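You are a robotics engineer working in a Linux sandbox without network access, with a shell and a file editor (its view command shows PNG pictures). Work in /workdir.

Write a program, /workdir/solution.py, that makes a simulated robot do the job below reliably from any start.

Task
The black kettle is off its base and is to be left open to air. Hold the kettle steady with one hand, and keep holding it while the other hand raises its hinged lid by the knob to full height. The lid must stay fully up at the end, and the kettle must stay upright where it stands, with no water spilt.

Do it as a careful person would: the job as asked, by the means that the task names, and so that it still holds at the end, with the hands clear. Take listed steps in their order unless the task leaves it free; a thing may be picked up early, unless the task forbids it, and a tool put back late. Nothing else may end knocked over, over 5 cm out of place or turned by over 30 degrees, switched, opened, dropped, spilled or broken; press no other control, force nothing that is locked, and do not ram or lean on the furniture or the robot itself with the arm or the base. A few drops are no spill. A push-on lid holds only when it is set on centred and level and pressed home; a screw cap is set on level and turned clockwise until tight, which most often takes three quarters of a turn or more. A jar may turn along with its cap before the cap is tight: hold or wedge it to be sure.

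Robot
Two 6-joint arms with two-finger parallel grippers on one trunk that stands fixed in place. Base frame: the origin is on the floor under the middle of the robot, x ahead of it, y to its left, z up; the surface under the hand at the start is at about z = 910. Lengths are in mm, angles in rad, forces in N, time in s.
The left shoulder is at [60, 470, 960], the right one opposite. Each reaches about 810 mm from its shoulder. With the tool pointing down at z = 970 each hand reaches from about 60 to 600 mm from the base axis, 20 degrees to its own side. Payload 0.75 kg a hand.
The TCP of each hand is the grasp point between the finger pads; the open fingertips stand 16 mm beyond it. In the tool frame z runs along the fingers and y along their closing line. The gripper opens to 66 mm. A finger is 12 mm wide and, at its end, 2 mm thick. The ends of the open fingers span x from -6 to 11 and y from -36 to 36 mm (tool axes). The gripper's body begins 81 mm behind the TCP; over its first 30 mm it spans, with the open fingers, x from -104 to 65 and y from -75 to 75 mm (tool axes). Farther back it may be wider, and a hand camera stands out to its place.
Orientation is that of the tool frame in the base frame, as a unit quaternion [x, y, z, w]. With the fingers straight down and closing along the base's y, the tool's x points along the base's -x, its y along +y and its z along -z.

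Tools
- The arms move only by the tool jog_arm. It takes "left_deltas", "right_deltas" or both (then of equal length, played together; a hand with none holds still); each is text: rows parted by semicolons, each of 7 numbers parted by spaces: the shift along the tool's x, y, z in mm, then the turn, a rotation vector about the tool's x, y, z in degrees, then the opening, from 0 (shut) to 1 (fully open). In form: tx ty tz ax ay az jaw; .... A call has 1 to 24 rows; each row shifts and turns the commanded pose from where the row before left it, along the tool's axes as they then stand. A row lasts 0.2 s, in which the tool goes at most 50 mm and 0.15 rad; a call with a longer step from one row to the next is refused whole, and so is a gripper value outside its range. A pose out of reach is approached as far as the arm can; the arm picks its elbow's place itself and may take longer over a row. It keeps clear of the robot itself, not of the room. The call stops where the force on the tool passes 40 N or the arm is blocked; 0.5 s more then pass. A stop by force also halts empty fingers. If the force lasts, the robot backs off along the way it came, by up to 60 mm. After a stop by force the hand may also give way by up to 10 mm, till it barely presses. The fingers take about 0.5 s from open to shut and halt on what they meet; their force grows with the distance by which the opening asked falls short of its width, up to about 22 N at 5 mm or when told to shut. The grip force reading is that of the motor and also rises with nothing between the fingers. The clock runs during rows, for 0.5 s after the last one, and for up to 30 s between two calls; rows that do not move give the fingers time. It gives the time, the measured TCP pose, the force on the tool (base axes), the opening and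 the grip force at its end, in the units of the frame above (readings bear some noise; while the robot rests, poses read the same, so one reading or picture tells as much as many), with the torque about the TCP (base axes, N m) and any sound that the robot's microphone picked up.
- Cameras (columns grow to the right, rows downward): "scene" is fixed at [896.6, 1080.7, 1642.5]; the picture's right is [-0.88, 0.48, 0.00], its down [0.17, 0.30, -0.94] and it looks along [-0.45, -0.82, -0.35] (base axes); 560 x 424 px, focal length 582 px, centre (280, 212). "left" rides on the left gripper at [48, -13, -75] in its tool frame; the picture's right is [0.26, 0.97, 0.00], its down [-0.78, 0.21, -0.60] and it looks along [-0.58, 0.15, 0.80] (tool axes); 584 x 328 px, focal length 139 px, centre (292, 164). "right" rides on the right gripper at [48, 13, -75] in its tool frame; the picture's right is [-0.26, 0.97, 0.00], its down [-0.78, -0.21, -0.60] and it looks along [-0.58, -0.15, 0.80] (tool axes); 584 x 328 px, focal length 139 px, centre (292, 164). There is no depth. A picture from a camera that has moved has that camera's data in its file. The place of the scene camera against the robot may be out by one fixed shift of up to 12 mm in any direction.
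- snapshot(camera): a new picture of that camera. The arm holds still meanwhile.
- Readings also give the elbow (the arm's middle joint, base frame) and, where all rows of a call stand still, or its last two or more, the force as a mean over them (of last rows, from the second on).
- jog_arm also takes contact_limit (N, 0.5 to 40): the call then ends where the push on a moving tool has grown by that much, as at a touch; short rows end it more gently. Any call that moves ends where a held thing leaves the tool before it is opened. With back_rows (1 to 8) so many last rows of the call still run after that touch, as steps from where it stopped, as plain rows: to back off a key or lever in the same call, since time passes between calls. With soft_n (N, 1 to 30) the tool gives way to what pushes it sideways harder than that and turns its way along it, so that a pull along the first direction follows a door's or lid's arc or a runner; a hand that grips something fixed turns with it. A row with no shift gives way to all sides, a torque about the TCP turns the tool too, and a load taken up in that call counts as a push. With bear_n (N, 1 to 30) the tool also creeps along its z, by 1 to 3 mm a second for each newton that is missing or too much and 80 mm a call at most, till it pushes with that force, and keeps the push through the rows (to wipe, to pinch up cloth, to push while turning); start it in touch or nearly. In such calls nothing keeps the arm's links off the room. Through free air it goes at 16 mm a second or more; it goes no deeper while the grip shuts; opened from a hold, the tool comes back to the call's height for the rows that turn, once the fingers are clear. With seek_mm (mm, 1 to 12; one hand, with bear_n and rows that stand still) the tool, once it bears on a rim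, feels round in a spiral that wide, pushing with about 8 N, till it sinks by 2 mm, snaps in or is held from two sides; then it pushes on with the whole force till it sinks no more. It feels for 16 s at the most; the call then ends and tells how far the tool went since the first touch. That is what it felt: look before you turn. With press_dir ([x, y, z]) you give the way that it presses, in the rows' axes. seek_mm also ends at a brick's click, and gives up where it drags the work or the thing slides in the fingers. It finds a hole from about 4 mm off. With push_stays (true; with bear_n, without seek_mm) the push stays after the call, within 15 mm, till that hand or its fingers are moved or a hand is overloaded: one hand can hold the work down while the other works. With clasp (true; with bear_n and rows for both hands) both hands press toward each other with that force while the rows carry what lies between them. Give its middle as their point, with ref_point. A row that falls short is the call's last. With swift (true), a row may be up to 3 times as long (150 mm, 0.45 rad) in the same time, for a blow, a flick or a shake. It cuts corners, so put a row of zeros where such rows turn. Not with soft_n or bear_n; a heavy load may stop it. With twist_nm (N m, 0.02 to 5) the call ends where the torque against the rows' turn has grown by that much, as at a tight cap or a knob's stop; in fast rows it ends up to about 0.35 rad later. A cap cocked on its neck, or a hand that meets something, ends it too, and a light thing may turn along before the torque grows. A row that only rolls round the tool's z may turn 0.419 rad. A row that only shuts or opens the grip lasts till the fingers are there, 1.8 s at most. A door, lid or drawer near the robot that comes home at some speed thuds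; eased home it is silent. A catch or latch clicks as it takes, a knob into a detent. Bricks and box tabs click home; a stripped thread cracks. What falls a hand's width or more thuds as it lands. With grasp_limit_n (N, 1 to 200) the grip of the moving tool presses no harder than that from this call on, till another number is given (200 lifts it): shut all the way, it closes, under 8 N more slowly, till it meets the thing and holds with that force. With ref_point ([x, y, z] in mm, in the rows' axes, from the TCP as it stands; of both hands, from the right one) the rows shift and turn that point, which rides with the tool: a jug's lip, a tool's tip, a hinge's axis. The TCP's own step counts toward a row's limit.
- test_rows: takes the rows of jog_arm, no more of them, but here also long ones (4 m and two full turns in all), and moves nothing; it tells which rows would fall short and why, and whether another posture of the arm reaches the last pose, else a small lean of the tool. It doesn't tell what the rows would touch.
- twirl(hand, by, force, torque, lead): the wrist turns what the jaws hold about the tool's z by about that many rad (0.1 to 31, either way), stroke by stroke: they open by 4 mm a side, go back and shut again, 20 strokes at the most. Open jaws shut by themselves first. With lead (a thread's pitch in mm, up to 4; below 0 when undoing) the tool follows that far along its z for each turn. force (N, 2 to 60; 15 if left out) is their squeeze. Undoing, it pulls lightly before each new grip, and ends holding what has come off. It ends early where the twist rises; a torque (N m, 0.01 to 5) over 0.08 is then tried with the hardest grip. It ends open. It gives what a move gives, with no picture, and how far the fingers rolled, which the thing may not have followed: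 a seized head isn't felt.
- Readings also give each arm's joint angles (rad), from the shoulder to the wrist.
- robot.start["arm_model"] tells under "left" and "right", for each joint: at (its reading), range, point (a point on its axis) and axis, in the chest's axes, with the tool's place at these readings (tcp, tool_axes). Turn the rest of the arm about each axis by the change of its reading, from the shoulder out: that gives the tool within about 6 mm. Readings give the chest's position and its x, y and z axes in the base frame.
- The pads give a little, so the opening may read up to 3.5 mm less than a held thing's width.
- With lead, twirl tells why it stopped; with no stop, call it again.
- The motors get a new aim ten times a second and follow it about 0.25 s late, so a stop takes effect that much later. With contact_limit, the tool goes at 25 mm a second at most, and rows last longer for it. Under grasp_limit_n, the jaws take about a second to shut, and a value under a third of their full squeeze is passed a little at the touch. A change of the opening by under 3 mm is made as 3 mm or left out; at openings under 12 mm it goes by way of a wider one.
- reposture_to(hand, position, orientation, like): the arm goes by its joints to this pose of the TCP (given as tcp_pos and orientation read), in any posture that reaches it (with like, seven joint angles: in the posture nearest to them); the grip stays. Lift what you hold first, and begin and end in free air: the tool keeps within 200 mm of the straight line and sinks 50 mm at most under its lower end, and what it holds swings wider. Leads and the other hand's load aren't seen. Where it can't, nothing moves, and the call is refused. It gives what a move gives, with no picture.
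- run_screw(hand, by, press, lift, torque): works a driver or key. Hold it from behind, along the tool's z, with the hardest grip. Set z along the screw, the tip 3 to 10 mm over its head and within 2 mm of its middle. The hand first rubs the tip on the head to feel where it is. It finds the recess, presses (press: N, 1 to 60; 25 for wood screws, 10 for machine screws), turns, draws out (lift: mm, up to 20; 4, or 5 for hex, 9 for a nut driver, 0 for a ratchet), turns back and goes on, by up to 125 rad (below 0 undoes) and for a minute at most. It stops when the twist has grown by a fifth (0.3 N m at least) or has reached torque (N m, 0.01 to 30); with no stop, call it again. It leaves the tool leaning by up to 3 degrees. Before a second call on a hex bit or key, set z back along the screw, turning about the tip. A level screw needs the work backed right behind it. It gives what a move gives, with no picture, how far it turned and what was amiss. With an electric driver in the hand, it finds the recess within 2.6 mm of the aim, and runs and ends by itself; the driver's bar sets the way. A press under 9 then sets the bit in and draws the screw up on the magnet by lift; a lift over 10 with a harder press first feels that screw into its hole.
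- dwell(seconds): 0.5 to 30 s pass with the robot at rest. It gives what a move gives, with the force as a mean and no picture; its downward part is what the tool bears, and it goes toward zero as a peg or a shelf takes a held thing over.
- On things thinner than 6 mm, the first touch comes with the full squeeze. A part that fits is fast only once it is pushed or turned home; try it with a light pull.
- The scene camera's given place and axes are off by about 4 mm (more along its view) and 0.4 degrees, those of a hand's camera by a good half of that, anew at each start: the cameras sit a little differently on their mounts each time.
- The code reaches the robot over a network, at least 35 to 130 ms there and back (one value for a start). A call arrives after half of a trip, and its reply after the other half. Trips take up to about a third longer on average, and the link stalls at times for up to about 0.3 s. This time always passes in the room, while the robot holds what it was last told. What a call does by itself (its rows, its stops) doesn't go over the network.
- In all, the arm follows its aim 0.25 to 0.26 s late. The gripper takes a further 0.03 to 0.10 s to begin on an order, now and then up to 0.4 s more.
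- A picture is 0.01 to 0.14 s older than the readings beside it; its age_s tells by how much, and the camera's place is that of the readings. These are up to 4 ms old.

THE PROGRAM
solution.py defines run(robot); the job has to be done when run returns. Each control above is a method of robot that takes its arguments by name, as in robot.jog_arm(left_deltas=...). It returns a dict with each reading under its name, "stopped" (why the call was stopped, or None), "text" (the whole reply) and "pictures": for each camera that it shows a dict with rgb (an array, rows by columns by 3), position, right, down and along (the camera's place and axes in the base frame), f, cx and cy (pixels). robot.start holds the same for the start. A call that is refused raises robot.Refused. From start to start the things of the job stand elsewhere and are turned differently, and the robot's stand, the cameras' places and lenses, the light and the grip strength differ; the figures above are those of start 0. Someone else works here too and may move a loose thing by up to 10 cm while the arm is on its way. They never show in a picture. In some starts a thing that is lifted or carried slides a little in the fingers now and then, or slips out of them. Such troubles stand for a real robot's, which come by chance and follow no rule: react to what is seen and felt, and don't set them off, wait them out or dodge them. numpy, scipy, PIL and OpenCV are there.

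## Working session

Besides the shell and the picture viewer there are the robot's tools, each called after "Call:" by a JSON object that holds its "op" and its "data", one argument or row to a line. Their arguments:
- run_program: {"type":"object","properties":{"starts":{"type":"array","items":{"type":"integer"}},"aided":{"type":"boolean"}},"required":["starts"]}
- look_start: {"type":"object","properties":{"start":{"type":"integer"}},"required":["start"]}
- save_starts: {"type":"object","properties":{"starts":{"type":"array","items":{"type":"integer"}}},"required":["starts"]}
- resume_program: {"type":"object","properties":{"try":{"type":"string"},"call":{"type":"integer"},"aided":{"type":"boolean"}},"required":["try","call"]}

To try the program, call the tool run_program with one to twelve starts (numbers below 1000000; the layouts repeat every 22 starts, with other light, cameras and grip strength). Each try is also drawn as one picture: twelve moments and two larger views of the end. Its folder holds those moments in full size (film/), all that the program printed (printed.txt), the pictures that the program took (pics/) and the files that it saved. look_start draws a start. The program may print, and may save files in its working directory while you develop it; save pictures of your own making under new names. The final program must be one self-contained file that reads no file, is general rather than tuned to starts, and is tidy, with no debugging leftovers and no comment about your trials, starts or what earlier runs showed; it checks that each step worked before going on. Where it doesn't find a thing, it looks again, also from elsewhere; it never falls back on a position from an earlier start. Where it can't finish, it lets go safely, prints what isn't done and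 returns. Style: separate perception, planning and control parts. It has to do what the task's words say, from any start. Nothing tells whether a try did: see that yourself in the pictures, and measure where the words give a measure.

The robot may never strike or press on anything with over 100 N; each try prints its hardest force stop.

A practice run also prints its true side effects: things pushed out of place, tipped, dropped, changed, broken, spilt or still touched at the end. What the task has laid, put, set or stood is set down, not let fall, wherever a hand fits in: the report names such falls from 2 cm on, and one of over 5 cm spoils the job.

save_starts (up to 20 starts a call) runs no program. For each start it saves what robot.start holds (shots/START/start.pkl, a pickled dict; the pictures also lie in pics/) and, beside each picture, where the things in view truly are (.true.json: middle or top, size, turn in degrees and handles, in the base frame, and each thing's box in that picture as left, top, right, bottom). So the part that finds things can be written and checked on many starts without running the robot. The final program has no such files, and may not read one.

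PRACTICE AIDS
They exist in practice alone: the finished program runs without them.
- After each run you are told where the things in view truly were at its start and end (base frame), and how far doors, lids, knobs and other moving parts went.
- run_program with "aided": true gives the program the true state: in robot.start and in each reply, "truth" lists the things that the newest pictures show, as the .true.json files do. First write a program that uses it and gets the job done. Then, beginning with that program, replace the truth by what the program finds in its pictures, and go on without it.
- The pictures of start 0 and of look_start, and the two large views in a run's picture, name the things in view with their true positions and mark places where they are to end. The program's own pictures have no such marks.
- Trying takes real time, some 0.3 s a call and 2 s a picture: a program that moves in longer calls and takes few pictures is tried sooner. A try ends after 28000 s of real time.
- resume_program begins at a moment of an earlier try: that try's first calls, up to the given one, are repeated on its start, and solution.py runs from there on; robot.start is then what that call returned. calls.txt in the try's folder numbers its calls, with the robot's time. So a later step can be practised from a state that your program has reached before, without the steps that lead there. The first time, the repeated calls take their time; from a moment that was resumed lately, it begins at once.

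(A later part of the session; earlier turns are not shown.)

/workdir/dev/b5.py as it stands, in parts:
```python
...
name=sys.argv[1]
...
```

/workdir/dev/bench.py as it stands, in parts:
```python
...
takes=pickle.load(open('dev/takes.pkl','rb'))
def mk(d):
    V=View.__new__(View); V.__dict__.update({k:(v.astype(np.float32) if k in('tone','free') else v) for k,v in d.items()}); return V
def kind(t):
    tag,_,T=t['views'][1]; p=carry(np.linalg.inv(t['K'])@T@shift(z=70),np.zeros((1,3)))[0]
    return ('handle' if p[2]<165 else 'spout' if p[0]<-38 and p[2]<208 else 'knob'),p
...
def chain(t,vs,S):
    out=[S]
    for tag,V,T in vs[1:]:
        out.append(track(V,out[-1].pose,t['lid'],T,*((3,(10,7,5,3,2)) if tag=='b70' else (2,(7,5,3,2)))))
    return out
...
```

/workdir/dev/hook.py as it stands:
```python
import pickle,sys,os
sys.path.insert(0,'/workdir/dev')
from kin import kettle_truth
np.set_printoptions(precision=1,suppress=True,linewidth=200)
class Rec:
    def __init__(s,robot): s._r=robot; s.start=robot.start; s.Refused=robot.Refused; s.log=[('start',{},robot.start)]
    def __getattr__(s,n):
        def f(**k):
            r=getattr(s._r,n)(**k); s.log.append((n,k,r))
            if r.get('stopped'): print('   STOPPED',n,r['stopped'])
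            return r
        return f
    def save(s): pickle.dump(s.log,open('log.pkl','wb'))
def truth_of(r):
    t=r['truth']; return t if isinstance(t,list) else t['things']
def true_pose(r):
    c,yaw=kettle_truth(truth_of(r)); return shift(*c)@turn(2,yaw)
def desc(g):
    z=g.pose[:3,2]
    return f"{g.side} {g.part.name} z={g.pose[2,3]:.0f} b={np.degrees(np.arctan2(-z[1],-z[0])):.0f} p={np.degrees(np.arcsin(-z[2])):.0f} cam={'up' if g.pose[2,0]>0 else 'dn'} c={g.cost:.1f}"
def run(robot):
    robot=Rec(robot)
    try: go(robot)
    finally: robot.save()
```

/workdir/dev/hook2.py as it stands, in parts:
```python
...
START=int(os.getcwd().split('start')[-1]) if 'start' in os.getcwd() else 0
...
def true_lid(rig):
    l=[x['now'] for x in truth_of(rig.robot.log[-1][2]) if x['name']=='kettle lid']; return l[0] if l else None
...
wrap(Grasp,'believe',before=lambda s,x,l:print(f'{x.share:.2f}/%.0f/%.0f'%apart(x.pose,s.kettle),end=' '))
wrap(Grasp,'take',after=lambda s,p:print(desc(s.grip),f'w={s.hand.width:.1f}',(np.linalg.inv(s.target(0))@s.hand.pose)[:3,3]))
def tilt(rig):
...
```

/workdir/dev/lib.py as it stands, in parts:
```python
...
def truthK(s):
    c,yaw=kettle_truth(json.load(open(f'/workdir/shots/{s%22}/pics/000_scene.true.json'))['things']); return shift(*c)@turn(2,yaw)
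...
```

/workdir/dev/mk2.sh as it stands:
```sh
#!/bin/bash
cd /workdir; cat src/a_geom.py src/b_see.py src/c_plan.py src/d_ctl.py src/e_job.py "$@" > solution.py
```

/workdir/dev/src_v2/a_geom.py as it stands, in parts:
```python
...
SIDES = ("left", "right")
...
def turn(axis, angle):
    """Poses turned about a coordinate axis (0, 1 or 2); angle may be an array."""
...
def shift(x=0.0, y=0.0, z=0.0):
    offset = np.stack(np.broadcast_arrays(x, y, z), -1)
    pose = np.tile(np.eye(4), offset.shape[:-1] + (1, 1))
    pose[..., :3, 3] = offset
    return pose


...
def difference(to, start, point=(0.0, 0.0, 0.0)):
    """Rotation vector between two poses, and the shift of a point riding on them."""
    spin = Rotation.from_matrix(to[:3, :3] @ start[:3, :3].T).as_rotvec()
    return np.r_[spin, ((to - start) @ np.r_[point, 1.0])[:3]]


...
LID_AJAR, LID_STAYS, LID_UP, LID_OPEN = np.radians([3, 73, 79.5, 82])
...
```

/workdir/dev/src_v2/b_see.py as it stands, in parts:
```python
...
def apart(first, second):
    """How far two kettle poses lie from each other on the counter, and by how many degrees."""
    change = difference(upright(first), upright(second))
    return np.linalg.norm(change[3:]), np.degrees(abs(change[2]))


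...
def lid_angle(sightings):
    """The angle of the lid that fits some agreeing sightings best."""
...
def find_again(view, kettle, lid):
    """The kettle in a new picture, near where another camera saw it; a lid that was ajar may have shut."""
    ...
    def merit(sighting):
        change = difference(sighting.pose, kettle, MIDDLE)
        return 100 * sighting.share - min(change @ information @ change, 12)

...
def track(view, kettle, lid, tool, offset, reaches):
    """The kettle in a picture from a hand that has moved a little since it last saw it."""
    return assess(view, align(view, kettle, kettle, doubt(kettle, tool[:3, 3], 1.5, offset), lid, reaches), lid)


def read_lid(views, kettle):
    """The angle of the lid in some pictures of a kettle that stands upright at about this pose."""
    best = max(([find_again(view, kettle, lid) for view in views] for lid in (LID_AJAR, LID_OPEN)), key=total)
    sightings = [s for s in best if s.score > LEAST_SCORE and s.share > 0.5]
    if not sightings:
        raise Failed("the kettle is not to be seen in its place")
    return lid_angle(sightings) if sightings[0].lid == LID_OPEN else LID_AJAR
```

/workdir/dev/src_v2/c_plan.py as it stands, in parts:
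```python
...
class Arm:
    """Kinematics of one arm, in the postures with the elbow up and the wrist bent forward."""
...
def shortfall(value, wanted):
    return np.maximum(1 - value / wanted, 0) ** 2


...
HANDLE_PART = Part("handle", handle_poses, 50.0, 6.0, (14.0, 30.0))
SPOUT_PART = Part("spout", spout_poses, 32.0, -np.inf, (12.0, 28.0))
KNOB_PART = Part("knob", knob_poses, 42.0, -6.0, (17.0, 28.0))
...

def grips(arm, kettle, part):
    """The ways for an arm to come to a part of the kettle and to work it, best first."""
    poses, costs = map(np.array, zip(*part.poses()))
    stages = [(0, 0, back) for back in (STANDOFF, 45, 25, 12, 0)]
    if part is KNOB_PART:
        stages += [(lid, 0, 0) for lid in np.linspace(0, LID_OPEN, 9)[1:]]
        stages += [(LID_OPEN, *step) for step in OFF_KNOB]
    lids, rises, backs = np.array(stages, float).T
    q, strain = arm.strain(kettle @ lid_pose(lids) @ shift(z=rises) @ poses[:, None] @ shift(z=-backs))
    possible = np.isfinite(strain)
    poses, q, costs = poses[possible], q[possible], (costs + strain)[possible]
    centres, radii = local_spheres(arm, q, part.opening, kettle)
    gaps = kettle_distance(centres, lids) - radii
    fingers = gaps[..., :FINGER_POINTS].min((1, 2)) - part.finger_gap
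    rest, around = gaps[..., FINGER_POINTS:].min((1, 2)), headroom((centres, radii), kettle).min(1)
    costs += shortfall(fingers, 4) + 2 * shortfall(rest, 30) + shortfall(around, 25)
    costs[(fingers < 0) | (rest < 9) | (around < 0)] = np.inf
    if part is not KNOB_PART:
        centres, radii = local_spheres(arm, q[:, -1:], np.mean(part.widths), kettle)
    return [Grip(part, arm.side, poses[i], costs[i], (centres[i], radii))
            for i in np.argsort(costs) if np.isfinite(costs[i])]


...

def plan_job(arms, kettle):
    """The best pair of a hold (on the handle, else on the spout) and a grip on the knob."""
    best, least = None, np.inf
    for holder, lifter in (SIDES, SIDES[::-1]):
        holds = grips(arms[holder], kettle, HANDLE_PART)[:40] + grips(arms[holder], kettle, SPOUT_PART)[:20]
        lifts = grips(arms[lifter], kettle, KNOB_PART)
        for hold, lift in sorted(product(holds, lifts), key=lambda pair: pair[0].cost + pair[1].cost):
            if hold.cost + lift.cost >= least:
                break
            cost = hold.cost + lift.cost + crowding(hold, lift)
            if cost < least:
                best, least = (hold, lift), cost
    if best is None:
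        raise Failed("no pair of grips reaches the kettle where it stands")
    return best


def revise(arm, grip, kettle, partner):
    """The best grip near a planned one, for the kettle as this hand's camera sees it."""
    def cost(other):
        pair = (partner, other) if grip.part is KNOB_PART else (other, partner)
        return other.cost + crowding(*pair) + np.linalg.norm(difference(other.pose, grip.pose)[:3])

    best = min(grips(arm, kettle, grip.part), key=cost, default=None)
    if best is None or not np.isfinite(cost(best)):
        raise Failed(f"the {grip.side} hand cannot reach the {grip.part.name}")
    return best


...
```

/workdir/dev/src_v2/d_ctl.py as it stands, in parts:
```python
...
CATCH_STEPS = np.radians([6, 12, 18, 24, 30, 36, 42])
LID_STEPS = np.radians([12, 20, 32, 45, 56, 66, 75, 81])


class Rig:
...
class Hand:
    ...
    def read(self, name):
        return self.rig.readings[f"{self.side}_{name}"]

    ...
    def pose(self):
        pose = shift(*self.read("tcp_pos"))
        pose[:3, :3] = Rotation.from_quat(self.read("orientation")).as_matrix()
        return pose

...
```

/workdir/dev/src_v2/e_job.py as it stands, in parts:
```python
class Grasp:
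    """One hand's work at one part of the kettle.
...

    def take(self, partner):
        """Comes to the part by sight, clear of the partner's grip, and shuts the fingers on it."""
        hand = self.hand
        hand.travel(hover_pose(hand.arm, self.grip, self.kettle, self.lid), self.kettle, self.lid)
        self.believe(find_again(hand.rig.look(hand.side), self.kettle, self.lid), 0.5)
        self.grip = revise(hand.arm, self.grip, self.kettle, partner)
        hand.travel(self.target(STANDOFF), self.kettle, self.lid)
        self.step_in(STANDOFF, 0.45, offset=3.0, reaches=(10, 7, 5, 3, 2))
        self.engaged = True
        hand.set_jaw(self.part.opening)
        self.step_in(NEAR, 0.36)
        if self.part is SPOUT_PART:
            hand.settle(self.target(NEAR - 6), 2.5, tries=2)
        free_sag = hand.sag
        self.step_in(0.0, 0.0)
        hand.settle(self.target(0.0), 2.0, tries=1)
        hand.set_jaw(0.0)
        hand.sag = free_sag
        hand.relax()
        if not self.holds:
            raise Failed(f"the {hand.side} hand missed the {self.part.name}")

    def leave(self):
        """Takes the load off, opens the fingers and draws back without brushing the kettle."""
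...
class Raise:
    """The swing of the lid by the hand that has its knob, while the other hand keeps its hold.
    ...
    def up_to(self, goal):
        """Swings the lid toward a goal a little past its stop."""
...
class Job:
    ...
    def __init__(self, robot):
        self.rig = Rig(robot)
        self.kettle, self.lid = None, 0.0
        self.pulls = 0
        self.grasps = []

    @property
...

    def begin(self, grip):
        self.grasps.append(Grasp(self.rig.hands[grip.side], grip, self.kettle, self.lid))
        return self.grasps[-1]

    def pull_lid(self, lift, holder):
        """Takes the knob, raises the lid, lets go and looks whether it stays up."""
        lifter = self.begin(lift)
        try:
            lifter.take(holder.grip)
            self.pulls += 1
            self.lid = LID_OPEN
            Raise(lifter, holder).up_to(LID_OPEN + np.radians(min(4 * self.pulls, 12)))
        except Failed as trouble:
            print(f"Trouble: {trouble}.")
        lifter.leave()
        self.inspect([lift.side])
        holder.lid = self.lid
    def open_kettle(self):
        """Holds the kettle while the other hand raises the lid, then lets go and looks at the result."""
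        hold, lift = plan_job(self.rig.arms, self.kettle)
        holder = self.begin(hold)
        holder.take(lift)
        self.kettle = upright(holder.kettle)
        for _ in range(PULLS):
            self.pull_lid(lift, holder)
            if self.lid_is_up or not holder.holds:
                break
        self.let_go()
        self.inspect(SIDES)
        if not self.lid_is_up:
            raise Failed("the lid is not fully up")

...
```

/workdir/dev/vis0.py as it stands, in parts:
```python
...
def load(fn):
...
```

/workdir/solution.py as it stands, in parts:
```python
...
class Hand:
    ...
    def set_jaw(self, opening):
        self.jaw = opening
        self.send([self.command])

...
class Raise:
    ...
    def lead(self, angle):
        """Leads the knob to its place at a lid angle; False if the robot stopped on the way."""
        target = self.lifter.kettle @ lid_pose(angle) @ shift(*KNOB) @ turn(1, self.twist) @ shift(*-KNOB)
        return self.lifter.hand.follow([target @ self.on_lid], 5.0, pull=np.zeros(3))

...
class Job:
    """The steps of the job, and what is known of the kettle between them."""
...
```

```bash
cd /workdir; cat > dev/b11.py <<'E'
import pickle,numpy as np
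np.set_printoptions(precision=2,suppress=True,linewidth=200)
D=pickle.load(open('/tmp/cand0.pkl','rb'))+pickle.load(open('/tmp/cand1.pkl','rb'))
seen=set()
for r,s,c,k,R in D:
    if (r,s,k[0]) in((17,43,'k'),(17,43,'s'),(18,53,'s'),(17,47,'h'),(14,24,'s')):
        key=(r,s,c,k,round(R[0,3]))
        i=np.argmax(R[:,0]+50*R[:,1]-np.minimum(R[:,2],12)); j=np.argmax(R[:,3]+50*R[:,4])
        print(r,s,c,k,R[i],'|',R[j])
E
python dev/b11.py
```

```text
14 24 left spout [ 62.34   0.78   3.67  20.71   0.51   0.15  -1.71   0.54 -11.06] | [59.91  0.76  3.52 23.06  0.53  0.17 -4.26 -1.01 -9.62]
14 24 left spout [ 62.3    0.78   3.83  20.76   0.51   0.15  -1.65   0.54 -11.07] | [60.27  0.76  3.92 24.53  0.55  0.19 -4.23 -1.09 -9.52]
14 24 left spout [ 62.31   0.78   3.9   20.64   0.5    0.14  -1.68   0.55 -11.06] | [57.01  0.74  4.46 33.06  0.63  0.24 -7.79 -1.77 -8.86]
17 43 right spout [45.02  0.68  2.93 17.55  0.5   0.12  3.35  2.77 -1.74] | [40.62  0.64  3.71 17.72  0.5   0.12  1.03  5.   -2.77]
17 43 right spout [45.57  0.69  0.26 17.1   0.5   0.12  1.94  3.09 -1.89] | [41.38  0.65  0.58 18.15  0.51  0.12  0.49  4.94 -2.81]
17 43 right spout [45.56  0.69  1.06 17.12  0.5   0.12  1.86  3.07 -1.89] | [45.56  0.69  1.06 17.12  0.5   0.12  1.86  3.07 -1.89]
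17 43 left knob [ 64.53   0.77   4.91  26.23   0.64   0.24  -9.3  -13.39  10.71] | [ 63.94   0.77   5.06  26.29   0.64   0.24  -9.33 -13.36  10.78]
17 43 left knob [ 64.71   0.78   3.68  26.01   0.64   0.24  -9.39 -13.31  10.8 ] | [ 64.49   0.77   3.65  26.21   0.64   0.25  -9.27 -13.39  10.71]
17 43 left knob [ 64.53   0.78   5.04  26.19   0.64   0.24  -9.36 -13.34  10.78] | [ 63.85   0.77   5.1   26.23   0.64   0.24  -9.29 -13.37  10.75]
17 47 left handle [33.96  0.71  4.34 16.96  0.56  0.11  6.96 -1.32 -5.2 ] | [32.38  0.69  3.92 21.32  0.62  0.17  5.58 -0.55 -3.97]
17 47 left handle [ 37.97   0.64  13.19  -2.3    0.27  -0.18  24.33  -5.77 -21.61] | [ 23.21   0.58  11.19   1.89   0.34  -0.11   9.84  18.85 -18.41]
17 47 left handle [33.51  0.7   0.79 17.04  0.56  0.11  6.76 -1.24 -5.21] | [32.94  0.7   0.66 19.97  0.6   0.15  6.1  -0.86 -4.51]
18 53 right spout [64.9   0.81  0.48 33.53  0.65  0.29 -0.52 -5.09 -0.93] | [50.93  0.7   1.6  35.1   0.68  0.2  -6.5   2.9  -0.85]
18 53 right spout [64.39  0.8   0.82 33.5   0.65  0.29 -0.37 -5.44 -0.97] | [ 60.83   0.78   0.23  35.67   0.66   0.24   2.49 -10.53  -1.14]
18 53 right spout [65.08  0.81  1.02 33.97  0.66  0.3  -0.61 -4.75 -0.81] | [63.19  0.79  1.31 34.18  0.66  0.27  0.14 -6.79 -1.03]
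17 43 right spout [56.15  0.73  0.28 26.03  0.58  0.22 -2.89  4.29  0.5 ] | [55.53  0.72  0.3  26.25  0.58  0.22 -2.8   4.31  0.54]
17 43 right spout [56.03  0.72  3.11 26.69  0.58  0.22 -2.84  4.37  0.55] | [56.03  0.72  3.11 26.69  0.58  0.22 -2.84  4.37  0.55]
17 43 right spout [56.2   0.73  1.17 25.9   0.58  0.22 -2.89  4.31  0.5 ] | [55.74  0.72  1.15 26.02  0.58  0.22 -2.91  4.34  0.46]
17 43 left knob [ 62.01   0.78   4.33  26.64   0.66   0.22  -9.46 -14.39   8.92] | [ 61.41   0.78   4.26  27.14   0.66   0.23  -9.31 -14.35   8.77]
17 43 left knob [ 61.35   0.78   4.7   26.71   0.66   0.23  -9.48 -14.33   8.89] | [ 57.85   0.75   4.93  26.94   0.66   0.23  -9.53 -14.36   9.24]
17 43 left knob [ 61.73   0.78   4.2   26.19   0.65   0.24  -9.24 -14.46   8.61] | [ 52.94   0.69   3.99  30.4    0.69   0.19  -1.58 -16.53   3.9 ]
17 47 left handle [ 38.76   0.64   6.61   0.58   0.31  -0.14  22.62  -7.1  -20.91] | [ 24.25   0.59  22.03   3.88   0.37  -0.08  10.6   18.81 -17.76]
17 47 left handle [ 38.4    0.64   2.87   1.4    0.32  -0.13  22.62  -7.01 -20.63] | [ 28.89   0.58   0.93  16.69   0.53   0.08  10.16  -3.67 -10.36]
17 47 left handle [32.16  0.71  3.15 22.4   0.63  0.18  6.   -1.02 -3.35] | [32.16  0.71  3.15 22.4   0.63  0.18  6.   -1.02 -3.35]
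17 47 left handle [40.61  0.74  0.55 23.42  0.67  0.23  4.56 -0.57 -3.56] | [40.62  0.74  0.65 23.62  0.67  0.23  4.44 -0.52 -3.8 ]
17 47 left handle [40.69  0.74  0.2  23.39  0.67  0.23  4.39 -0.49 -3.71] | [40.46  0.74  0.21 23.61  0.67  0.23  4.42 -0.5  -3.75]
17 47 left handle [40.65  0.74  1.65 23.43  0.67  0.24  4.38 -0.48 -3.73] | [40.52  0.74  1.68 23.63  0.68  0.23  4.42 -0.51 -3.76]
```

```bash
cd /workdir; python - <<'E'
import re
def sub(fn,a,b):
    s=open(fn).read(); assert s.count(a)==1,(fn,a,s.count(a)); open(fn,'w').write(s.replace(a,b))
sub('src/b_see.py',"return 100 * sighting.share - min(change @ information @ change, 12)","return sighting.score + 50 * sighting.share - min(change @ information @ change, 20)")
sub('src/b_see.py',"    return lid_angle(sightings) if sightings[0].lid == LID_OPEN else LID_AJAR","    return max(lid_angle(sightings), LID_AJAR)")
sub('src/c_plan.py','''def grips(arm, kettle, part):
    """The ways for an arm to come to a part of the kettle and to work it, best first."""
    poses, costs = map(np.array, zip(*part.poses()))
''','''def grips(arm, kettle, part, missed):
    """The ways for an arm to come to a part of the kettle and to work it, best first.

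    Ways like those that have missed cost more, so that a new attempt comes from elsewhere.
    """
    poses, costs = map(np.array, zip(*part.poses()))
    for grip in missed:
        if grip.part is part and grip.side == arm.side:
            costs += 1.5 * shortfall(np.linalg.norm(poses[:, :3, 2] - grip.pose[:3, 2], axis=1), 0.7)
''')
sub('src/c_plan.py','def plan_job(arms, kettle):','def plan_job(arms, kettle, missed):')
sub('src/c_plan.py','''        holds = grips(arms[holder], kettle, HANDLE_PART)[:40] + grips(arms[holder], kettle, SPOUT_PART)[:20]
        lifts = grips(arms[lifter], kettle, KNOB_PART)
''','''        holds = (grips(arms[holder], kettle, HANDLE_PART, missed)[:40]
                 + grips(arms[holder], kettle, SPOUT_PART, missed)[:20])
        lifts = grips(arms[lifter], kettle, KNOB_PART, missed)
''')
sub('src/c_plan.py','def revise(arm, grip, kettle, partner):','def revise(arm, grip, kettle, partner, missed):')
sub('src/c_plan.py','min(grips(arm, kettle, grip.part), key','min(grips(arm, kettle, grip.part, missed), key')
sub('src/e_job.py','def take(self, partner):','def take(self, partner, missed):')
sub('src/e_job.py','revise(hand.arm, self.grip, self.kettle, partner)','revise(hand.arm, self.grip, self.kettle, partner, missed)')
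sub('src/e_job.py','''        self.grasps = []
''','''        self.grasps, self.missed = [], []
''')
sub('src/e_job.py','''    def begin(self, grip):
        self.grasps.append(Grasp(self.rig.hands[grip.side], grip, self.kettle, self.lid))
        return self.grasps[-1]

    def pull_lid(self, lift, holder):
        """Takes the knob, raises the lid, lets go and looks whether it stays up."""
        lifter = self.begin(lift)
        try:
            lifter.take(holder.grip)
            self.pulls += 1
            self.lid = LID_OPEN
            Raise(lifter, holder).up_to(LID_OPEN + np.radians(min(4 * self.pulls, 12)))
        except Failed as trouble:
            print(f"Trouble: {trouble}.")
        lifter.leave()
''','''    def take(self, grip, partner):
        """Has a hand take its part, and remembers a grip that misses."""
        grasp = Grasp(self.rig.hands[grip.side], grip, self.kettle, self.lid)
        self.grasps.append(grasp)
        try:
            grasp.take(partner, self.missed)
        except Failed:
            self.missed.append(grasp.grip)
            raise
        return grasp

    def pull_lid(self, lift, holder):
        """Takes the knob, raises the lid, lets go and looks whether it stays up."""
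        try:
            lifter = self.take(lift, holder.grip)
            self.pulls += 1
            self.lid = LID_OPEN
            Raise(lifter, holder).up_to(LID_OPEN + np.radians(min(4 * self.pulls, 12)))
        except Failed as trouble:
            print(f"Trouble: {trouble}.")
        self.grasps.pop().leave()
''')
sub('src/e_job.py','''        hold, lift = plan_job(self.rig.arms, self.kettle)
        holder = self.begin(hold)
        holder.take(lift)
''','''        hold, lift = plan_job(self.rig.arms, self.kettle, self.missed)
        holder = self.take(hold, lift)
''')
sub('dev/hook2.py',"after=lambda s,p:print(desc","after=lambda s,*p:print(desc")
E
cat > dev/fz.py <<'E'
exec(open('/workdir/dev/bench.py').read())
import traceback,warnings
warnings.simplefilter('error')
part=int(sys.argv[1]); rng=np.random.default_rng(part); acc=tot=0
for t in takes[part::2]:
    vs=[(tag,mk(d),T) for tag,d,T in t['views']]; k,p=kind(t)
    for i in range(2):
        a=rng.uniform(0,6.28); r=rng.uniform(40,105)
        G=shift(r*np.cos(a),r*np.sin(a))@t['K']@turn(2,np.radians(rng.normal(0,10)))
        try:
            S=find_again(vs[0][1],G,t['lid']); d,an=apart(S.pose,G); tot+=1
            if S.share>=0.5 and d<=60 and an<=20:
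                C=chain(t,vs[:3],S); ok=all(c.share>=l for c,l in zip(C,(0.5,0.45,0.36)))
                e=np.linalg.norm(difference(C[-1].pose,t['K'],p)[3:])
                if e>25: print(t['run'],t['s'],k,f'r={r:.0f} e={e:.0f}',[round(c.share,2) for c in C],'PASSED' if ok else '')
                acc+=1
            for tag,V,T in vs[1:]:
                s=track(V,G,t['lid'],T,3,(10,7,5,3,2))
                e=np.linalg.norm(difference(s.pose,t['K'],p)[3:])
                if e>25 and s.share>={'b70':0.45}.get(tag,0.36) and tag!='b0': print('  track accepts',t['run'],t['s'],k,tag,f'{e:.0f} {s.share:.2f}')
        except Exception as ex: print('CRASH',t['run'],t['s'],traceback.format_exc().splitlines()[-5:])
print(acc,tot)
E
(OMP_NUM_THREADS=1 python dev/fz.py 0 >/tmp/f0 & OMP_NUM_THREADS=1 python dev/fz.py 1 >/tmp/f1; wait); cat /tmp/f0 /tmp/f1 | cut -c1-400
```

```text
14 28 handle r=55 e=56 [np.float64(0.63), np.float64(0.36), np.float64(0.22)] 
15 30 handle r=94 e=53 [np.float64(0.53), np.float64(0.42), np.float64(0.44)] 
  track accepts 16 36 handle b70 55 0.45
17 47 handle r=66 e=33 [np.float64(0.64), np.float64(0.26)] 
17 50 handle r=60 e=50 [np.float64(0.57), np.float64(0.44), np.float64(0.35)] 
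18 47 handle r=66 e=75 [np.float64(0.69), np.float64(0.33), np.float64(0.23)] 
21 76
20 76
```

```bash
cd /workdir; cat > dev/hook3.py <<'E'

_step=Raise.step; _slipped=[]
def _slip(s,a):
    at={36:32,44:56,45:20,43:66}.get(START)
    if at and not _slipped and s.lifter.lid>np.radians(5) and np.degrees(a)>at-1:
        _slipped.append(1); s.lead(a); h=s.lifter.hand; h.set_jaw(45.); h.set_jaw(0.); print('SLIP',true_lid(h.rig),h.width,end=' ')
    return _step(s,a)
Raise.step=_slip
_survey=Job.survey; _moved=[]
def _mv(s):
    _survey(s)
    o={46:(0,95),52:(-70,-60),53:(85,30),47:(-45,20)}.get(START)
    if o and not _moved: _moved.append(1); s.kettle=shift(*o)@s.kettle
Job.survey=_mv
E
dev/mk2.sh dev/hook2.py dev/hook3.py; python -c "import ast;ast.parse(open('solution.py').read())"
```

```text
(no output)
```

Call:
{"op": "run_program", "data": {
  "starts": [36,44,45,43,46,52,53,47],
  "aided": true
}}

```text
start 36: the program ran to its end; ended at 165 s after 92 calls; force stops 0; side effects: none; picture: runs/019_start36/film.png
truly, at the start (base frame, mm): kettle middle [496.0, 13.0, 1008.0], turned 160.0 degrees; kettle lid middle [523.0, 3.0, 1109.0], turned to -0.0 degrees (shut 0.0, open 82.0); sugar canister lid middle [600.0, -510.0, 1065.0], turned -90.0 degrees; sugar canister middle [600.0, -510.0, 990.0], turned -90.0 degrees; green dish middle [550.0, -250.0, 933.0], turned -90.0 degrees
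truly, at the end (base frame, mm): kettle middle [500.0, 4.0, 1008.0], turned 157.0 degrees; kettle lid middle [480.0, 12.0, 1166.0], turned to 81.9 degrees (shut 0.0, open 82.0); kettle switch middle [516.0, 102.0, 932.0], turned to 0.0 degrees (shut 0.0, open 14.0); green dish middle [550.0, -250.0, 933.0], turned -90.0 degrees; sugar canister lid middle [600.0, -510.0, 1065.0], turned -90.0 degrees
truly, parts that move: kettle lid turns from 0 (shut) to 82 (open) degrees: -0 at the start, -0 to 82 on the way, 81.9 at the end; kettle switch turns from 0 (shut) to 14 (open) degrees: -0 at the start, -0 to -0 on the way, 0 at the end
survey -1,-6,-1 | 0.87/15/0 0.79/3/0 0.82/0/0 0.69/1/0 r handle b=50 p=22 dn w=22.7 [0.3 0.6 0.7]
0.80/13/2 0.77/2/1 0.72/1/0 0.65/2/0 l knob b=-55 p=14 up w=19.8 [0.9 0.2 1.8]
pop 3.9/4.3 tw 1.6 SLIP 2.9 0.0 Trouble: the knob slipped out of the fingers.
lid 3/2.9 0.78/13/2 0.73/2/0 0.68/1/0 0.59/2/0 l knob b=-55 p=14 up w=19.8 [-0.3  1.1  2.8]
pop 8.0/7.9 tw 0.4 75:75.3/t0 81:80.8/t0 90:82.0/t4 raised 86 w=19.6,22.4 lid 82/81.9 lid 82/81.9 Done: the kettle stands upright with its lid fully up, and the hands are clear.

start 44: the program ran to its end; ended at 171 s after 97 calls; force stops 0; side effects: none; picture: runs/019_start44/film.png
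truly, at the start (base frame, mm): kettle middle [466.0, -6.0, 1008.0], turned -58.0 degrees; kettle lid middle [452.0, 18.0, 1109.0], turned to -0.0 degrees (shut 0.0, open 82.0); sugar canister lid middle [550.0, -510.0, 1065.0], turned -90.0 degrees; sugar canister middle [550.0, -510.0, 990.0], turned -90.0 degrees; green dish middle [374.0, -250.0, 933.0], turned -90.0 degrees; plastic packer middle [610.0, -650.0, 912.0], turned -80.0 degrees
truly, at the end (base frame, mm): kettle middle [463.0, -1.0, 1008.0], turned -58.0 degrees; kettle lid middle [475.0, -19.0, 1166.0], turned to 81.9 degrees (shut 0.0, open 82.0); green dish middle [374.0, -250.0, 933.0], turned -90.0 degrees; kettle switch middle [394.0, -72.0, 932.0], turned to 0.0 degrees (shut 0.0, open 14.0); sugar canister lid middle [550.0, -510.0, 1065.0], turned -90.0 degrees
truly, parts that move: kettle lid turns from 0 (shut) to 82 (open) degrees: -0 at the start, -0 to 82 on the way, 81.9 at the end; kettle switch turns from 0 (shut) to 14 (open) degrees: -0 at the start, -0 to -0 on the way, 0 at the end
survey -5,1,2 | 0.77/11/0 0.69/5/1 0.64/1/0 0.57/2/1 l spout b=-180 p=48 dn w=17.6 [ 0.7 -0.2 -1.1]
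0.77/7/2 0.74/2/0 0.64/1/0 0.70/1/0 r knob b=-60 p=26 up w=21.1 [0.1 0.9 0.2]
pop 5.9/6.0 tw 2.9 SLIP 2.9 0.0 Trouble: the knob slipped out of the fingers.
lid 3/2.9 0.79/9/0 0.67/2/0 0.75/3/1 0.65/2/0 r knob b=-60 p=26 up w=21.8 [ 0.4 -1.5  0.8]
pop 7.9/8.0 tw 0.6 75:73.8/t0 81:80.0/t0 90:82.0/t1 raised 88 w=20.5,16.6 lid 82/81.8 lid 82/81.9 Done: the kettle stands upright with its lid fully up, and the hands are clear.

start 45: the program ran to its end; ended at 162 s after 91 calls; force stops 0; side effects: none; picture: runs/019_start45/film.png
truly, at the start (base frame, mm): kettle middle [497.0, -35.0, 1008.0], turned 84.0 degrees; kettle lid middle [494.0, -63.0, 1109.0], turned to -0.0 degrees (shut 0.0, open 82.0); sugar canister lid middle [550.0, -510.0, 1065.0], turned -90.0 degrees; sugar canister middle [550.0, -510.0, 990.0], turned -90.0 degrees; green dish middle [366.0, -250.0, 933.0], turned -90.0 degrees; plastic packer middle [610.0, -650.0, 912.0], turned -80.0 degrees
truly, at the end (base frame, mm): kettle middle [495.0, -40.0, 1008.0], turned 87.0 degrees; kettle lid middle [496.0, -18.0, 1166.0], turned to 82.0 degrees (shut 0.0, open 82.0); green dish middle [366.0, -250.0, 933.0], turned -90.0 degrees; sugar canister lid middle [550.0, -510.0, 1065.0], turned -90.0 degrees; sugar canister middle [550.0, -510.0, 990.0], turned -90.0 degrees; kettle switch middle [593.0, -20.0, 932.0], turned to 0.0 degrees (shut 0.0, open 14.0)
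truly, parts that move: kettle lid turns from 0 (shut) to 82 (open) degrees: -0 at the start, -0 to 82 on the way, 82 at the end; kettle switch turns from 0 (shut) to 14 (open) degrees: -0 at the start, -0 to -0 on the way, 0 at the end
survey -14,-8,1 | 0.81/3/4 0.81/3/1 0.69/1/0 0.57/2/1 r spout b=-180 p=48 dn w=17.0 [0.9 2.7 2.5]
0.84/1/6 0.70/2/0 0.67/1/0 0.70/2/0 l knob b=65 p=14 up w=19.9 [-0.8 -3.   2. ]
pop 6.9/7.0 tw -0.5 SLIP 2.9 0.0 Trouble: the knob slipped out of the fingers.
lid 3/2.9 0.80/1/4 0.72/2/0 0.60/1/0 0.59/3/0 l knob b=65 p=14 up w=20.2 [-0.6 -3.5  0.9]
pop 9.6/9.2 tw -0.5 75:72.1/t0 81:78.0/t0 90:82.0/t1 raised 86 w=19.7,16.0 lid 82/81.9 lid 82/82.0 Done: the kettle stands upright with its lid fully up, and the hands are clear.

start 43: the program ran to its end; ended at 183 s after 98 calls; force stops 0; side effects: none; picture: runs/019_start43/film.png
truly, at the start (base frame, mm): kettle middle [471.0, 79.0, 1008.0], turned 54.0 degrees; kettle lid middle [455.0, 57.0, 1109.0], turned to -0.0 degrees (shut 0.0, open 82.0); sugar canister lid middle [600.0, -460.0, 1065.0], turned -90.0 degrees; sugar canister middle [600.0, -460.0, 990.0], turned -90.0 degrees; green dish middle [416.0, -200.0, 933.0], turned -90.0 degrees
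truly, at the end (base frame, mm): kettle middle [463.0, 80.0, 1008.0], turned 65.0 degrees; kettle lid middle [472.0, 100.0, 1166.0], turned to 82.0 degrees (shut 0.0, open 82.0); green dish middle [416.0, -200.0, 933.0], turned -90.0 degrees; sugar canister lid middle [600.0, -460.0, 1065.0], turned -90.0 degrees
truly, parts that move: kettle lid turns from 0 (shut) to 82 (open) degrees: -0 at the start, -0 to 82 on the way, 82 at the end; kettle switch turns from 0 (shut) to 14 (open) degrees: -0 at the start, -0 to -0 on the way, 0 at the end
survey 9,4,0 | 0.72/9/1 0.66/2/0 0.57/1/0 0.46/1/0 r spout b=-180 p=48 dn w=15.2 [ 3.1  1.4 -2.7]
0.88/7/1 0.77/4/1 0.69/1/0 0.69/2/0 l knob b=60 p=26 up w=22.2 [ 1.2 -2.5 -2. ]
pop 4.7/5.5 tw 1.8 SLIP 2.9 0.0 Trouble: the knob slipped out of the fingers.
lid 3/2.9 0.86/6/1 0.76/5/1 0.71/1/0 0.68/1/0 l knob b=60 p=26 up w=21.5 [-0.4 -2.5  0.1]
pop 8.0/8.5 tw 0.6 75:76.6/t2 81:82.0/t2 90:82.0/t1 raised 85 w=20.0,15.5 lid 82/81.9 lid 82/82.0 Done: the kettle stands upright with its lid fully up, and the hands are clear.

start 46: the program ran to its end; ended at 131 s after 69 calls; force stops 0; side effects: none; picture: runs/019_start46/film.png
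truly, at the start (base frame, mm): kettle middle [504.0, -75.0, 1008.0], turned -87.0 degrees; kettle lid middle [504.0, -47.0, 1109.0], turned to -0.0 degrees (shut 0.0, open 82.0); sugar canister lid middle [550.0, -510.0, 1065.0], turned -90.0 degrees; green dish middle [450.0, -332.0, 933.0], turned -90.0 degrees; sugar canister middle [550.0, -510.0, 990.0], turned -90.0 degrees; plastic packer middle [610.0, -650.0, 912.0], turned -80.0 degrees; kettle switch middle [409.0, -104.0, 932.0], turned to -0.0 degrees (shut 0.0, open 14.0)
truly, at the end (base frame, mm): kettle middle [504.0, -75.0, 1008.0], turned -89.0 degrees; kettle lid middle [505.0, -97.0, 1166.0], turned to 81.9 degrees (shut 0.0, open 82.0); green dish middle [450.0, -332.0, 933.0], turned -90.0 degrees; kettle switch middle [408.0, -102.0, 932.0], turned to 0.0 degrees (shut 0.0, open 14.0); sugar canister lid middle [550.0, -510.0, 1065.0], turned -90.0 degrees; sugar canister middle [550.0, -510.0, 990.0], turned -90.0 degrees
truly, parts that move: kettle lid turns from 0 (shut) to 82 (open) degrees: -0 at the start, -0 to 82 on the way, 81.9 at the end; kettle switch turns from 0 (shut) to 14 (open) degrees: -0 at the start, -0 to -0 on the way, 0 at the end
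survey 7,10,5 | 0.88/92/6 Trouble: the left hand does not see the kettle where it stood.
survey 4,20,1 | 0.78/19/2 0.69/4/1 0.55/1/1 0.48/2/1 l spout b=-167 p=39 dn w=15.1 [-1.3 -5.4 -3. ]
0.75/15/2 0.61/2/0 0.57/0/0 0.51/1/0 r knob b=-85 p=14 up w=20.4 [ 0.7 -1.4  0.4]
pop 7.1/7.4 tw 1.9 75:74.8/t1 81:80.9/t1 86:82.0/t1 raised 84 w=19.9,14.3 lid 82/81.8 lid 82/81.9 Done: the kettle stands upright with its lid fully up, and the hands are clear.

start 52: the program ran to its end; ended at 132 s after 74 calls; force stops 0; side effects: none; picture: runs/019_start52/film.png
truly, at the start (base frame, mm): kettle middle [455.0, 42.0, 1008.0], turned 153.0 degrees; kettle lid middle [480.0, 29.0, 1109.0], turned to -0.0 degrees (shut 0.0, open 82.0); sugar canister lid middle [550.0, -510.0, 1065.0], turned -90.0 degrees; sugar canister middle [550.0, -510.0, 990.0], turned -90.0 degrees; green dish middle [450.0, -200.0, 933.0], turned -90.0 degrees; plastic packer middle [610.0, -650.0, 912.0], turned -80.0 degrees
truly, at the end (base frame, mm): kettle middle [458.0, 39.0, 1008.0], turned 152.0 degrees; kettle lid middle [438.0, 49.0, 1166.0], turned to 81.9 degrees (shut 0.0, open 82.0); green dish middle [450.0, -200.0, 933.0], turned -90.0 degrees; kettle switch middle [482.0, 136.0, 932.0], turned to 0.0 degrees (shut 0.0, open 14.0); sugar canister lid middle [550.0, -510.0, 1065.0], turned -90.0 degrees
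truly, parts that move: kettle lid turns from 0 (shut) to 82 (open) degrees: -0 at the start, -0 to 82 on the way, 81.9 at the end; kettle switch turns from 0 (shut) to 14 (open) degrees: -0 at the start, -0 to -0 on the way, 0 at the end
survey 8,-7,-2 | 0.35/62/8 Trouble: the left hand does not see the kettle where it stood.
survey 10,-9,2 | 0.82/6/2 0.77/1/0 0.75/1/0 0.71/0/0 r handle b=50 p=22 dn w=22.8 [ 0.7 -0.3  1. ]
0.82/6/1 0.72/7/1 0.65/2/0 0.58/3/0 l knob b=-60 p=20 up w=19.9 [-0.   3.3  2.1]
pop 7.5/6.8 tw 1.3 75:75.3/t1 81:81.4/t1 86:82.0/t2 raised 83 w=20.0,22.8 lid 82/81.9 lid 82/81.9 Done: the kettle stands upright with its lid fully up, and the hands are clear.

start 53: the program ran to its end; ended at 124 s after 69 calls; force stops 0; side effects: none; picture: runs/019_start53/film.png
truly, at the start (base frame, mm): kettle middle [535.0, 99.0, 1008.0], turned 30.0 degrees; kettle lid middle [511.0, 85.0, 1109.0], turned to -0.0 degrees (shut 0.0, open 82.0); sugar canister lid middle [600.0, -460.0, 1065.0], turned -90.0 degrees; sugar canister middle [600.0, -460.0, 990.0], turned -90.0 degrees; green dish middle [500.0, -265.0, 933.0], turned -90.0 degrees
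truly, at the end (base frame, mm): kettle middle [534.0, 99.0, 1008.0], turned 30.0 degrees; kettle lid middle [552.0, 111.0, 1166.0], turned to 81.9 degrees (shut 0.0, open 82.0); green dish middle [500.0, -265.0, 933.0], turned -90.0 degrees; kettle switch middle [603.0, 28.0, 932.0], turned to 0.0 degrees (shut 0.0, open 14.0); sugar canister lid middle [600.0, -460.0, 1065.0], turned -90.0 degrees
truly, parts that move: kettle lid turns from 0 (shut) to 82 (open) degrees: -0 at the start, -0 to 82 on the way, 81.9 at the end; kettle switch turns from 0 (shut) to 14 (open) degrees: -0 at the start, -0 to -0 on the way, 0 at the end
survey 5,0,1 | Trouble: no pair of grips reaches the kettle where it stands.
survey 5,0,0 | 0.81/6/1 0.70/2/0 0.67/1/0 0.53/1/0 r spout b=-167 p=39 dn w=15.2 [-0.3 -5.9 -2.5]
0.82/11/2 0.80/3/1 0.67/1/0 0.68/2/0 l knob b=65 p=20 up w=20.8 [ 1.9 -2.8 -2.5]
pop 7.6/6.3 tw 5.4 75:75.1/t1 81:81.3/t1 86:82.0/t1 raised 83 w=20.0,15.2 lid 82/81.8 lid 82/81.9 Done: the kettle stands upright with its lid fully up, and the hands are clear.

start 47: the program ran to its end; ended at 108 s after 62 calls; force stops 0; side effects: none; picture: runs/019_start47/film.png
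truly, at the start (base frame, mm): kettle middle [375.0, -49.0, 1008.0], turned -155.0 degrees; kettle lid middle [400.0, -38.0, 1109.0], turned to -0.0 degrees (shut 0.0, open 82.0); sugar canister lid middle [550.0, -510.0, 1065.0], turned -90.0 degrees; sugar canister middle [550.0, -510.0, 990.0], turned -90.0 degrees; green dish middle [413.0, -250.0, 933.0], turned -90.0 degrees; plastic packer middle [610.0, -650.0, 912.0], turned -80.0 degrees
truly, at the end (base frame, mm): kettle middle [374.0, -48.0, 1008.0], turned -155.0 degrees; kettle lid middle [355.0, -58.0, 1166.0], turned to 81.8 degrees (shut 0.0, open 82.0); green dish middle [413.0, -250.0, 933.0], turned -90.0 degrees; kettle switch middle [311.0, 29.0, 932.0], turned to 0.0 degrees (shut 0.0, open 14.0); sugar canister lid middle [550.0, -510.0, 1065.0], turned -90.0 degrees
truly, parts that move: kettle lid turns from 0 (shut) to 82 (open) degrees: -0 at the start, -0 to 82 on the way, 81.8 at the end; kettle switch turns from 0 (shut) to 14 (open) degrees: -0 at the start, -0 to -0 on the way, 0 at the end
survey 2,1,4 | 0.72/52/2 0.60/1/0 0.56/1/1 0.41/1/0 l handle b=-50 p=22 dn w=21.3 [0.4 0.5 1.3]
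0.75/1/1 0.58/0/0 0.60/1/1 0.53/2/0 r knob b=80 p=20 up w=19.5 [-1.  -0.6  2.7]
pop 7.2/5.6 tw 1.8 75:75.6/t1 81:82.0/t1 86:82.0/t2 raised 85 w=19.5,20.3 lid 82/81.7 lid 82/81.8 Done: the kettle stands upright with its lid fully up, and the hands are clear.
```

```bash
cd /workdir; cat dev/t6.py; grep -n "pulls" src/e_job.py; ls runs | tail -9; awk 'length>120{print FILENAME": "FNR": "length}' src/*.py; python -m pyflakes --version 2>&1 | head -1
```

```text
exec(open('/workdir/dev/lib.py').read())
exec(open('/workdir/dev/hook.py').read())
st=pickle.load(open('/workdir/shots/0/start.pkl','rb')); arms={s:Arm(st,s) for s in SIDES}
def spare(g,K): 
    return min(arms[g.side].solve(K@lid_pose(l*(g.part is KNOB_PART))@g.pose)[1] for l in np.linspace(0,LID_OPEN,9))
for s in range(22):
    K=truthK(s); t=time.time()
    try:
        h,l=plan_job(arms,K); print(s,desc(h),f'sp={spare(h,K):.0f} |',desc(l),f'sp={spare(l,K):.0f} gap {gap_between(h.swept,l.swept).min():.0f} t={time.time()-t:.2f}')
    except Failed: print(s,'none')
138:        self.pulls = 0
153:        lids = (LID_AJAR, LID_OPEN) if self.pulls else (0.0,)
179:            self.pulls += 1
181:            Raise(lifter, holder).up_to(LID_OPEN + np.radians(min(4 * self.pulls, 12)))
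018_start53
019_start36
019_start43
019_start44
019_start45
019_start46
019_start47
019_start52
019_start53
python3.13: No module named pyflakes
```

View /workdir/runs/019_start43/film.png

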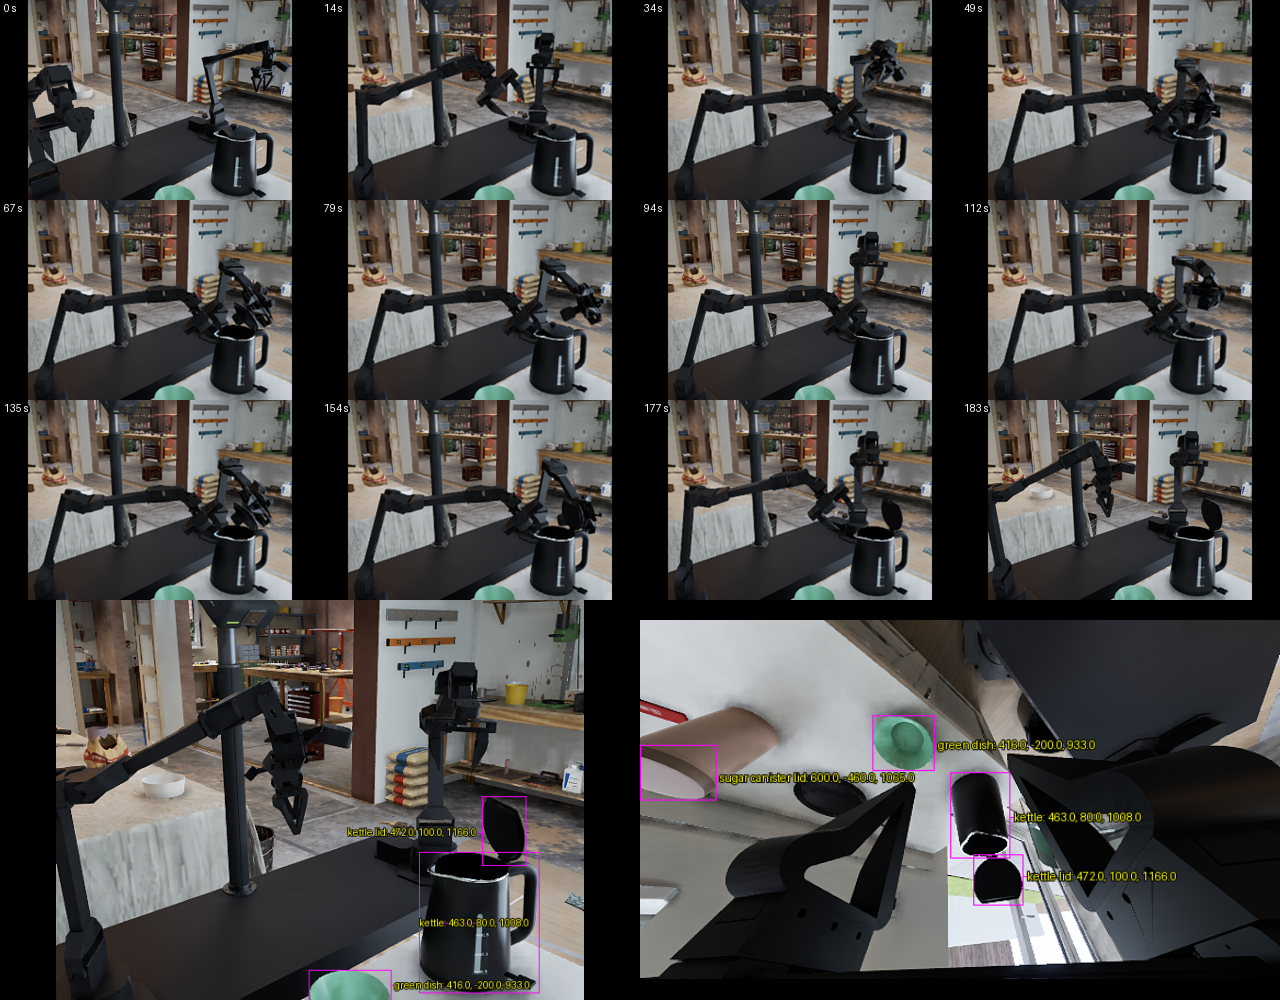

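```bash
cd /workdir; python - <<'E'
def sub(fn,a,b):
    s=open(fn).read(); assert s.count(a)==1,(fn,a,s.count(a)); open(fn,'w').write(s.replace(a,b))
sub('src/e_job.py',"        self.pulls = 0\n","        self.pulled, self.overshoot = False, OVERSHOOT\n")
sub('src/e_job.py',"if self.pulls else","if self.pulled else")
sub('src/e_job.py','''        """Takes the knob, raises the lid, lets go and looks whether it stays up."""
''','''        """Takes the knob, raises the lid, lets go and looks whether it stays up.

        If a whole swing leaves the lid short, the next one aims farther past the stop.
        """
''')
sub('src/e_job.py','''            self.pulls += 1
            self.lid = LID_OPEN
            Raise(lifter, holder).up_to(LID_OPEN + np.radians(min(4 * self.pulls, 12)))
''','''            self.pulled, self.lid = True, LID_OPEN
            Raise(lifter, holder).up_to(LID_OPEN + self.overshoot)
            self.overshoot = min(self.overshoot + OVERSHOOT, 3 * OVERSHOOT)
''')
sub('src/d_ctl.py',"LID_STEPS = np.radians([12, 20, 32, 45, 56, 66, 75, 81])\n","LID_STEPS = np.radians([12, 20, 32, 45, 56, 66, 75, 81])\nOVERSHOOT = np.radians(4)\n")
E
cat > dev/t27.py <<'E'
exec(open('/workdir/dev/lib.py').read())
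st=pickle.load(open('/workdir/shots/0/start.pkl','rb')); arms={s:Arm(st,s) for s in SIDES}
rng=np.random.default_rng(int(sys.argv[1]))
def tryplan(K):
    try: h,l=plan_job(arms,K,[]); return h.part.name[0]
    except Failed: return '-'
for s in range(int(sys.argv[1]),22,2):
    K=truthK(s)
    near=''.join(tryplan(shift(*rng.normal(0,9,2))@K@turn(2,np.radians(rng.normal(0,3)))) for i in range(8))
    far=''.join(tryplan(shift(80*np.cos(a),80*np.sin(a))@K) for a in np.arange(8)*np.pi/4)
    print(s,K[:2,3],f'{np.degrees(np.arctan2(K[1,0],K[0,0])):.0f}',tryplan(K),near,far,flush=True)
E
time (OMP_NUM_THREADS=1 python dev/t27.py 0 >/tmp/f0 & OMP_NUM_THREADS=1 python dev/t27.py 1 >/tmp/f1; wait); sort -n /tmp/f0 /tmp/f1
```

```text
0 [451.5  18.1] -58 s ssssssss ssssssss
1 [494.6 -62.8] 84 s ssssssss ssssshh-
2 [502.8 -47.1] -87 s ssssssss ssssssss
3 [399.8 -36.9] -154 h hhhhhhhh hhhhhhhh
4 [475.1  58.7] 147 h hhhhhhhh hhhhhhhh
5 [400.   47.4] 1 h hhhhhhhh -sshhhh-
6 [ 400.1 -100.2] -157 h hhhhhhhh hhhhhhhh
7 [ 459.6 -155.2] 33 s s-s-ssss -sssh---
8 [479.7  29.3] 153 h hhhhhhhh hhhhhhhh
9 [510.6  84.8] 30 s ssssssss ---sssss
10 [493.5 -27.7] 37 s ssssssss ssssssss
11 [412.3 -27.6] 23 s ssssssss sssshhhs
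12 [518.3  -7. ] 122 h hhhhhhhh h-shhhhh
13 [410.8 -87.1] 113 h hhhhhhhh hhhhhhhh
14 [522.4   3.4] 160 h hhhhhhhh hhhhhhhh
15 [440.9   9.5] 26 s ssssssss ssssssss
16 [419.3  21.4] 45 s ssssssss ssssssss
17 [471.7  -4.3] -117 h hhhhhhhh hhhhhsss
18 [ 383.1 -111.9] 106 h hhhhhhhh hhhhhhhh
19 [433.7 -26.8] 30 s ssssssss sssshhss
20 [503.6 -72.8] -56 s ssssssss ssssss--
21 [454.7  56.8] 54 s ssssssss ssssssss
real	1m1.607s
user	1m50.798s
sys	0m2.466s
```

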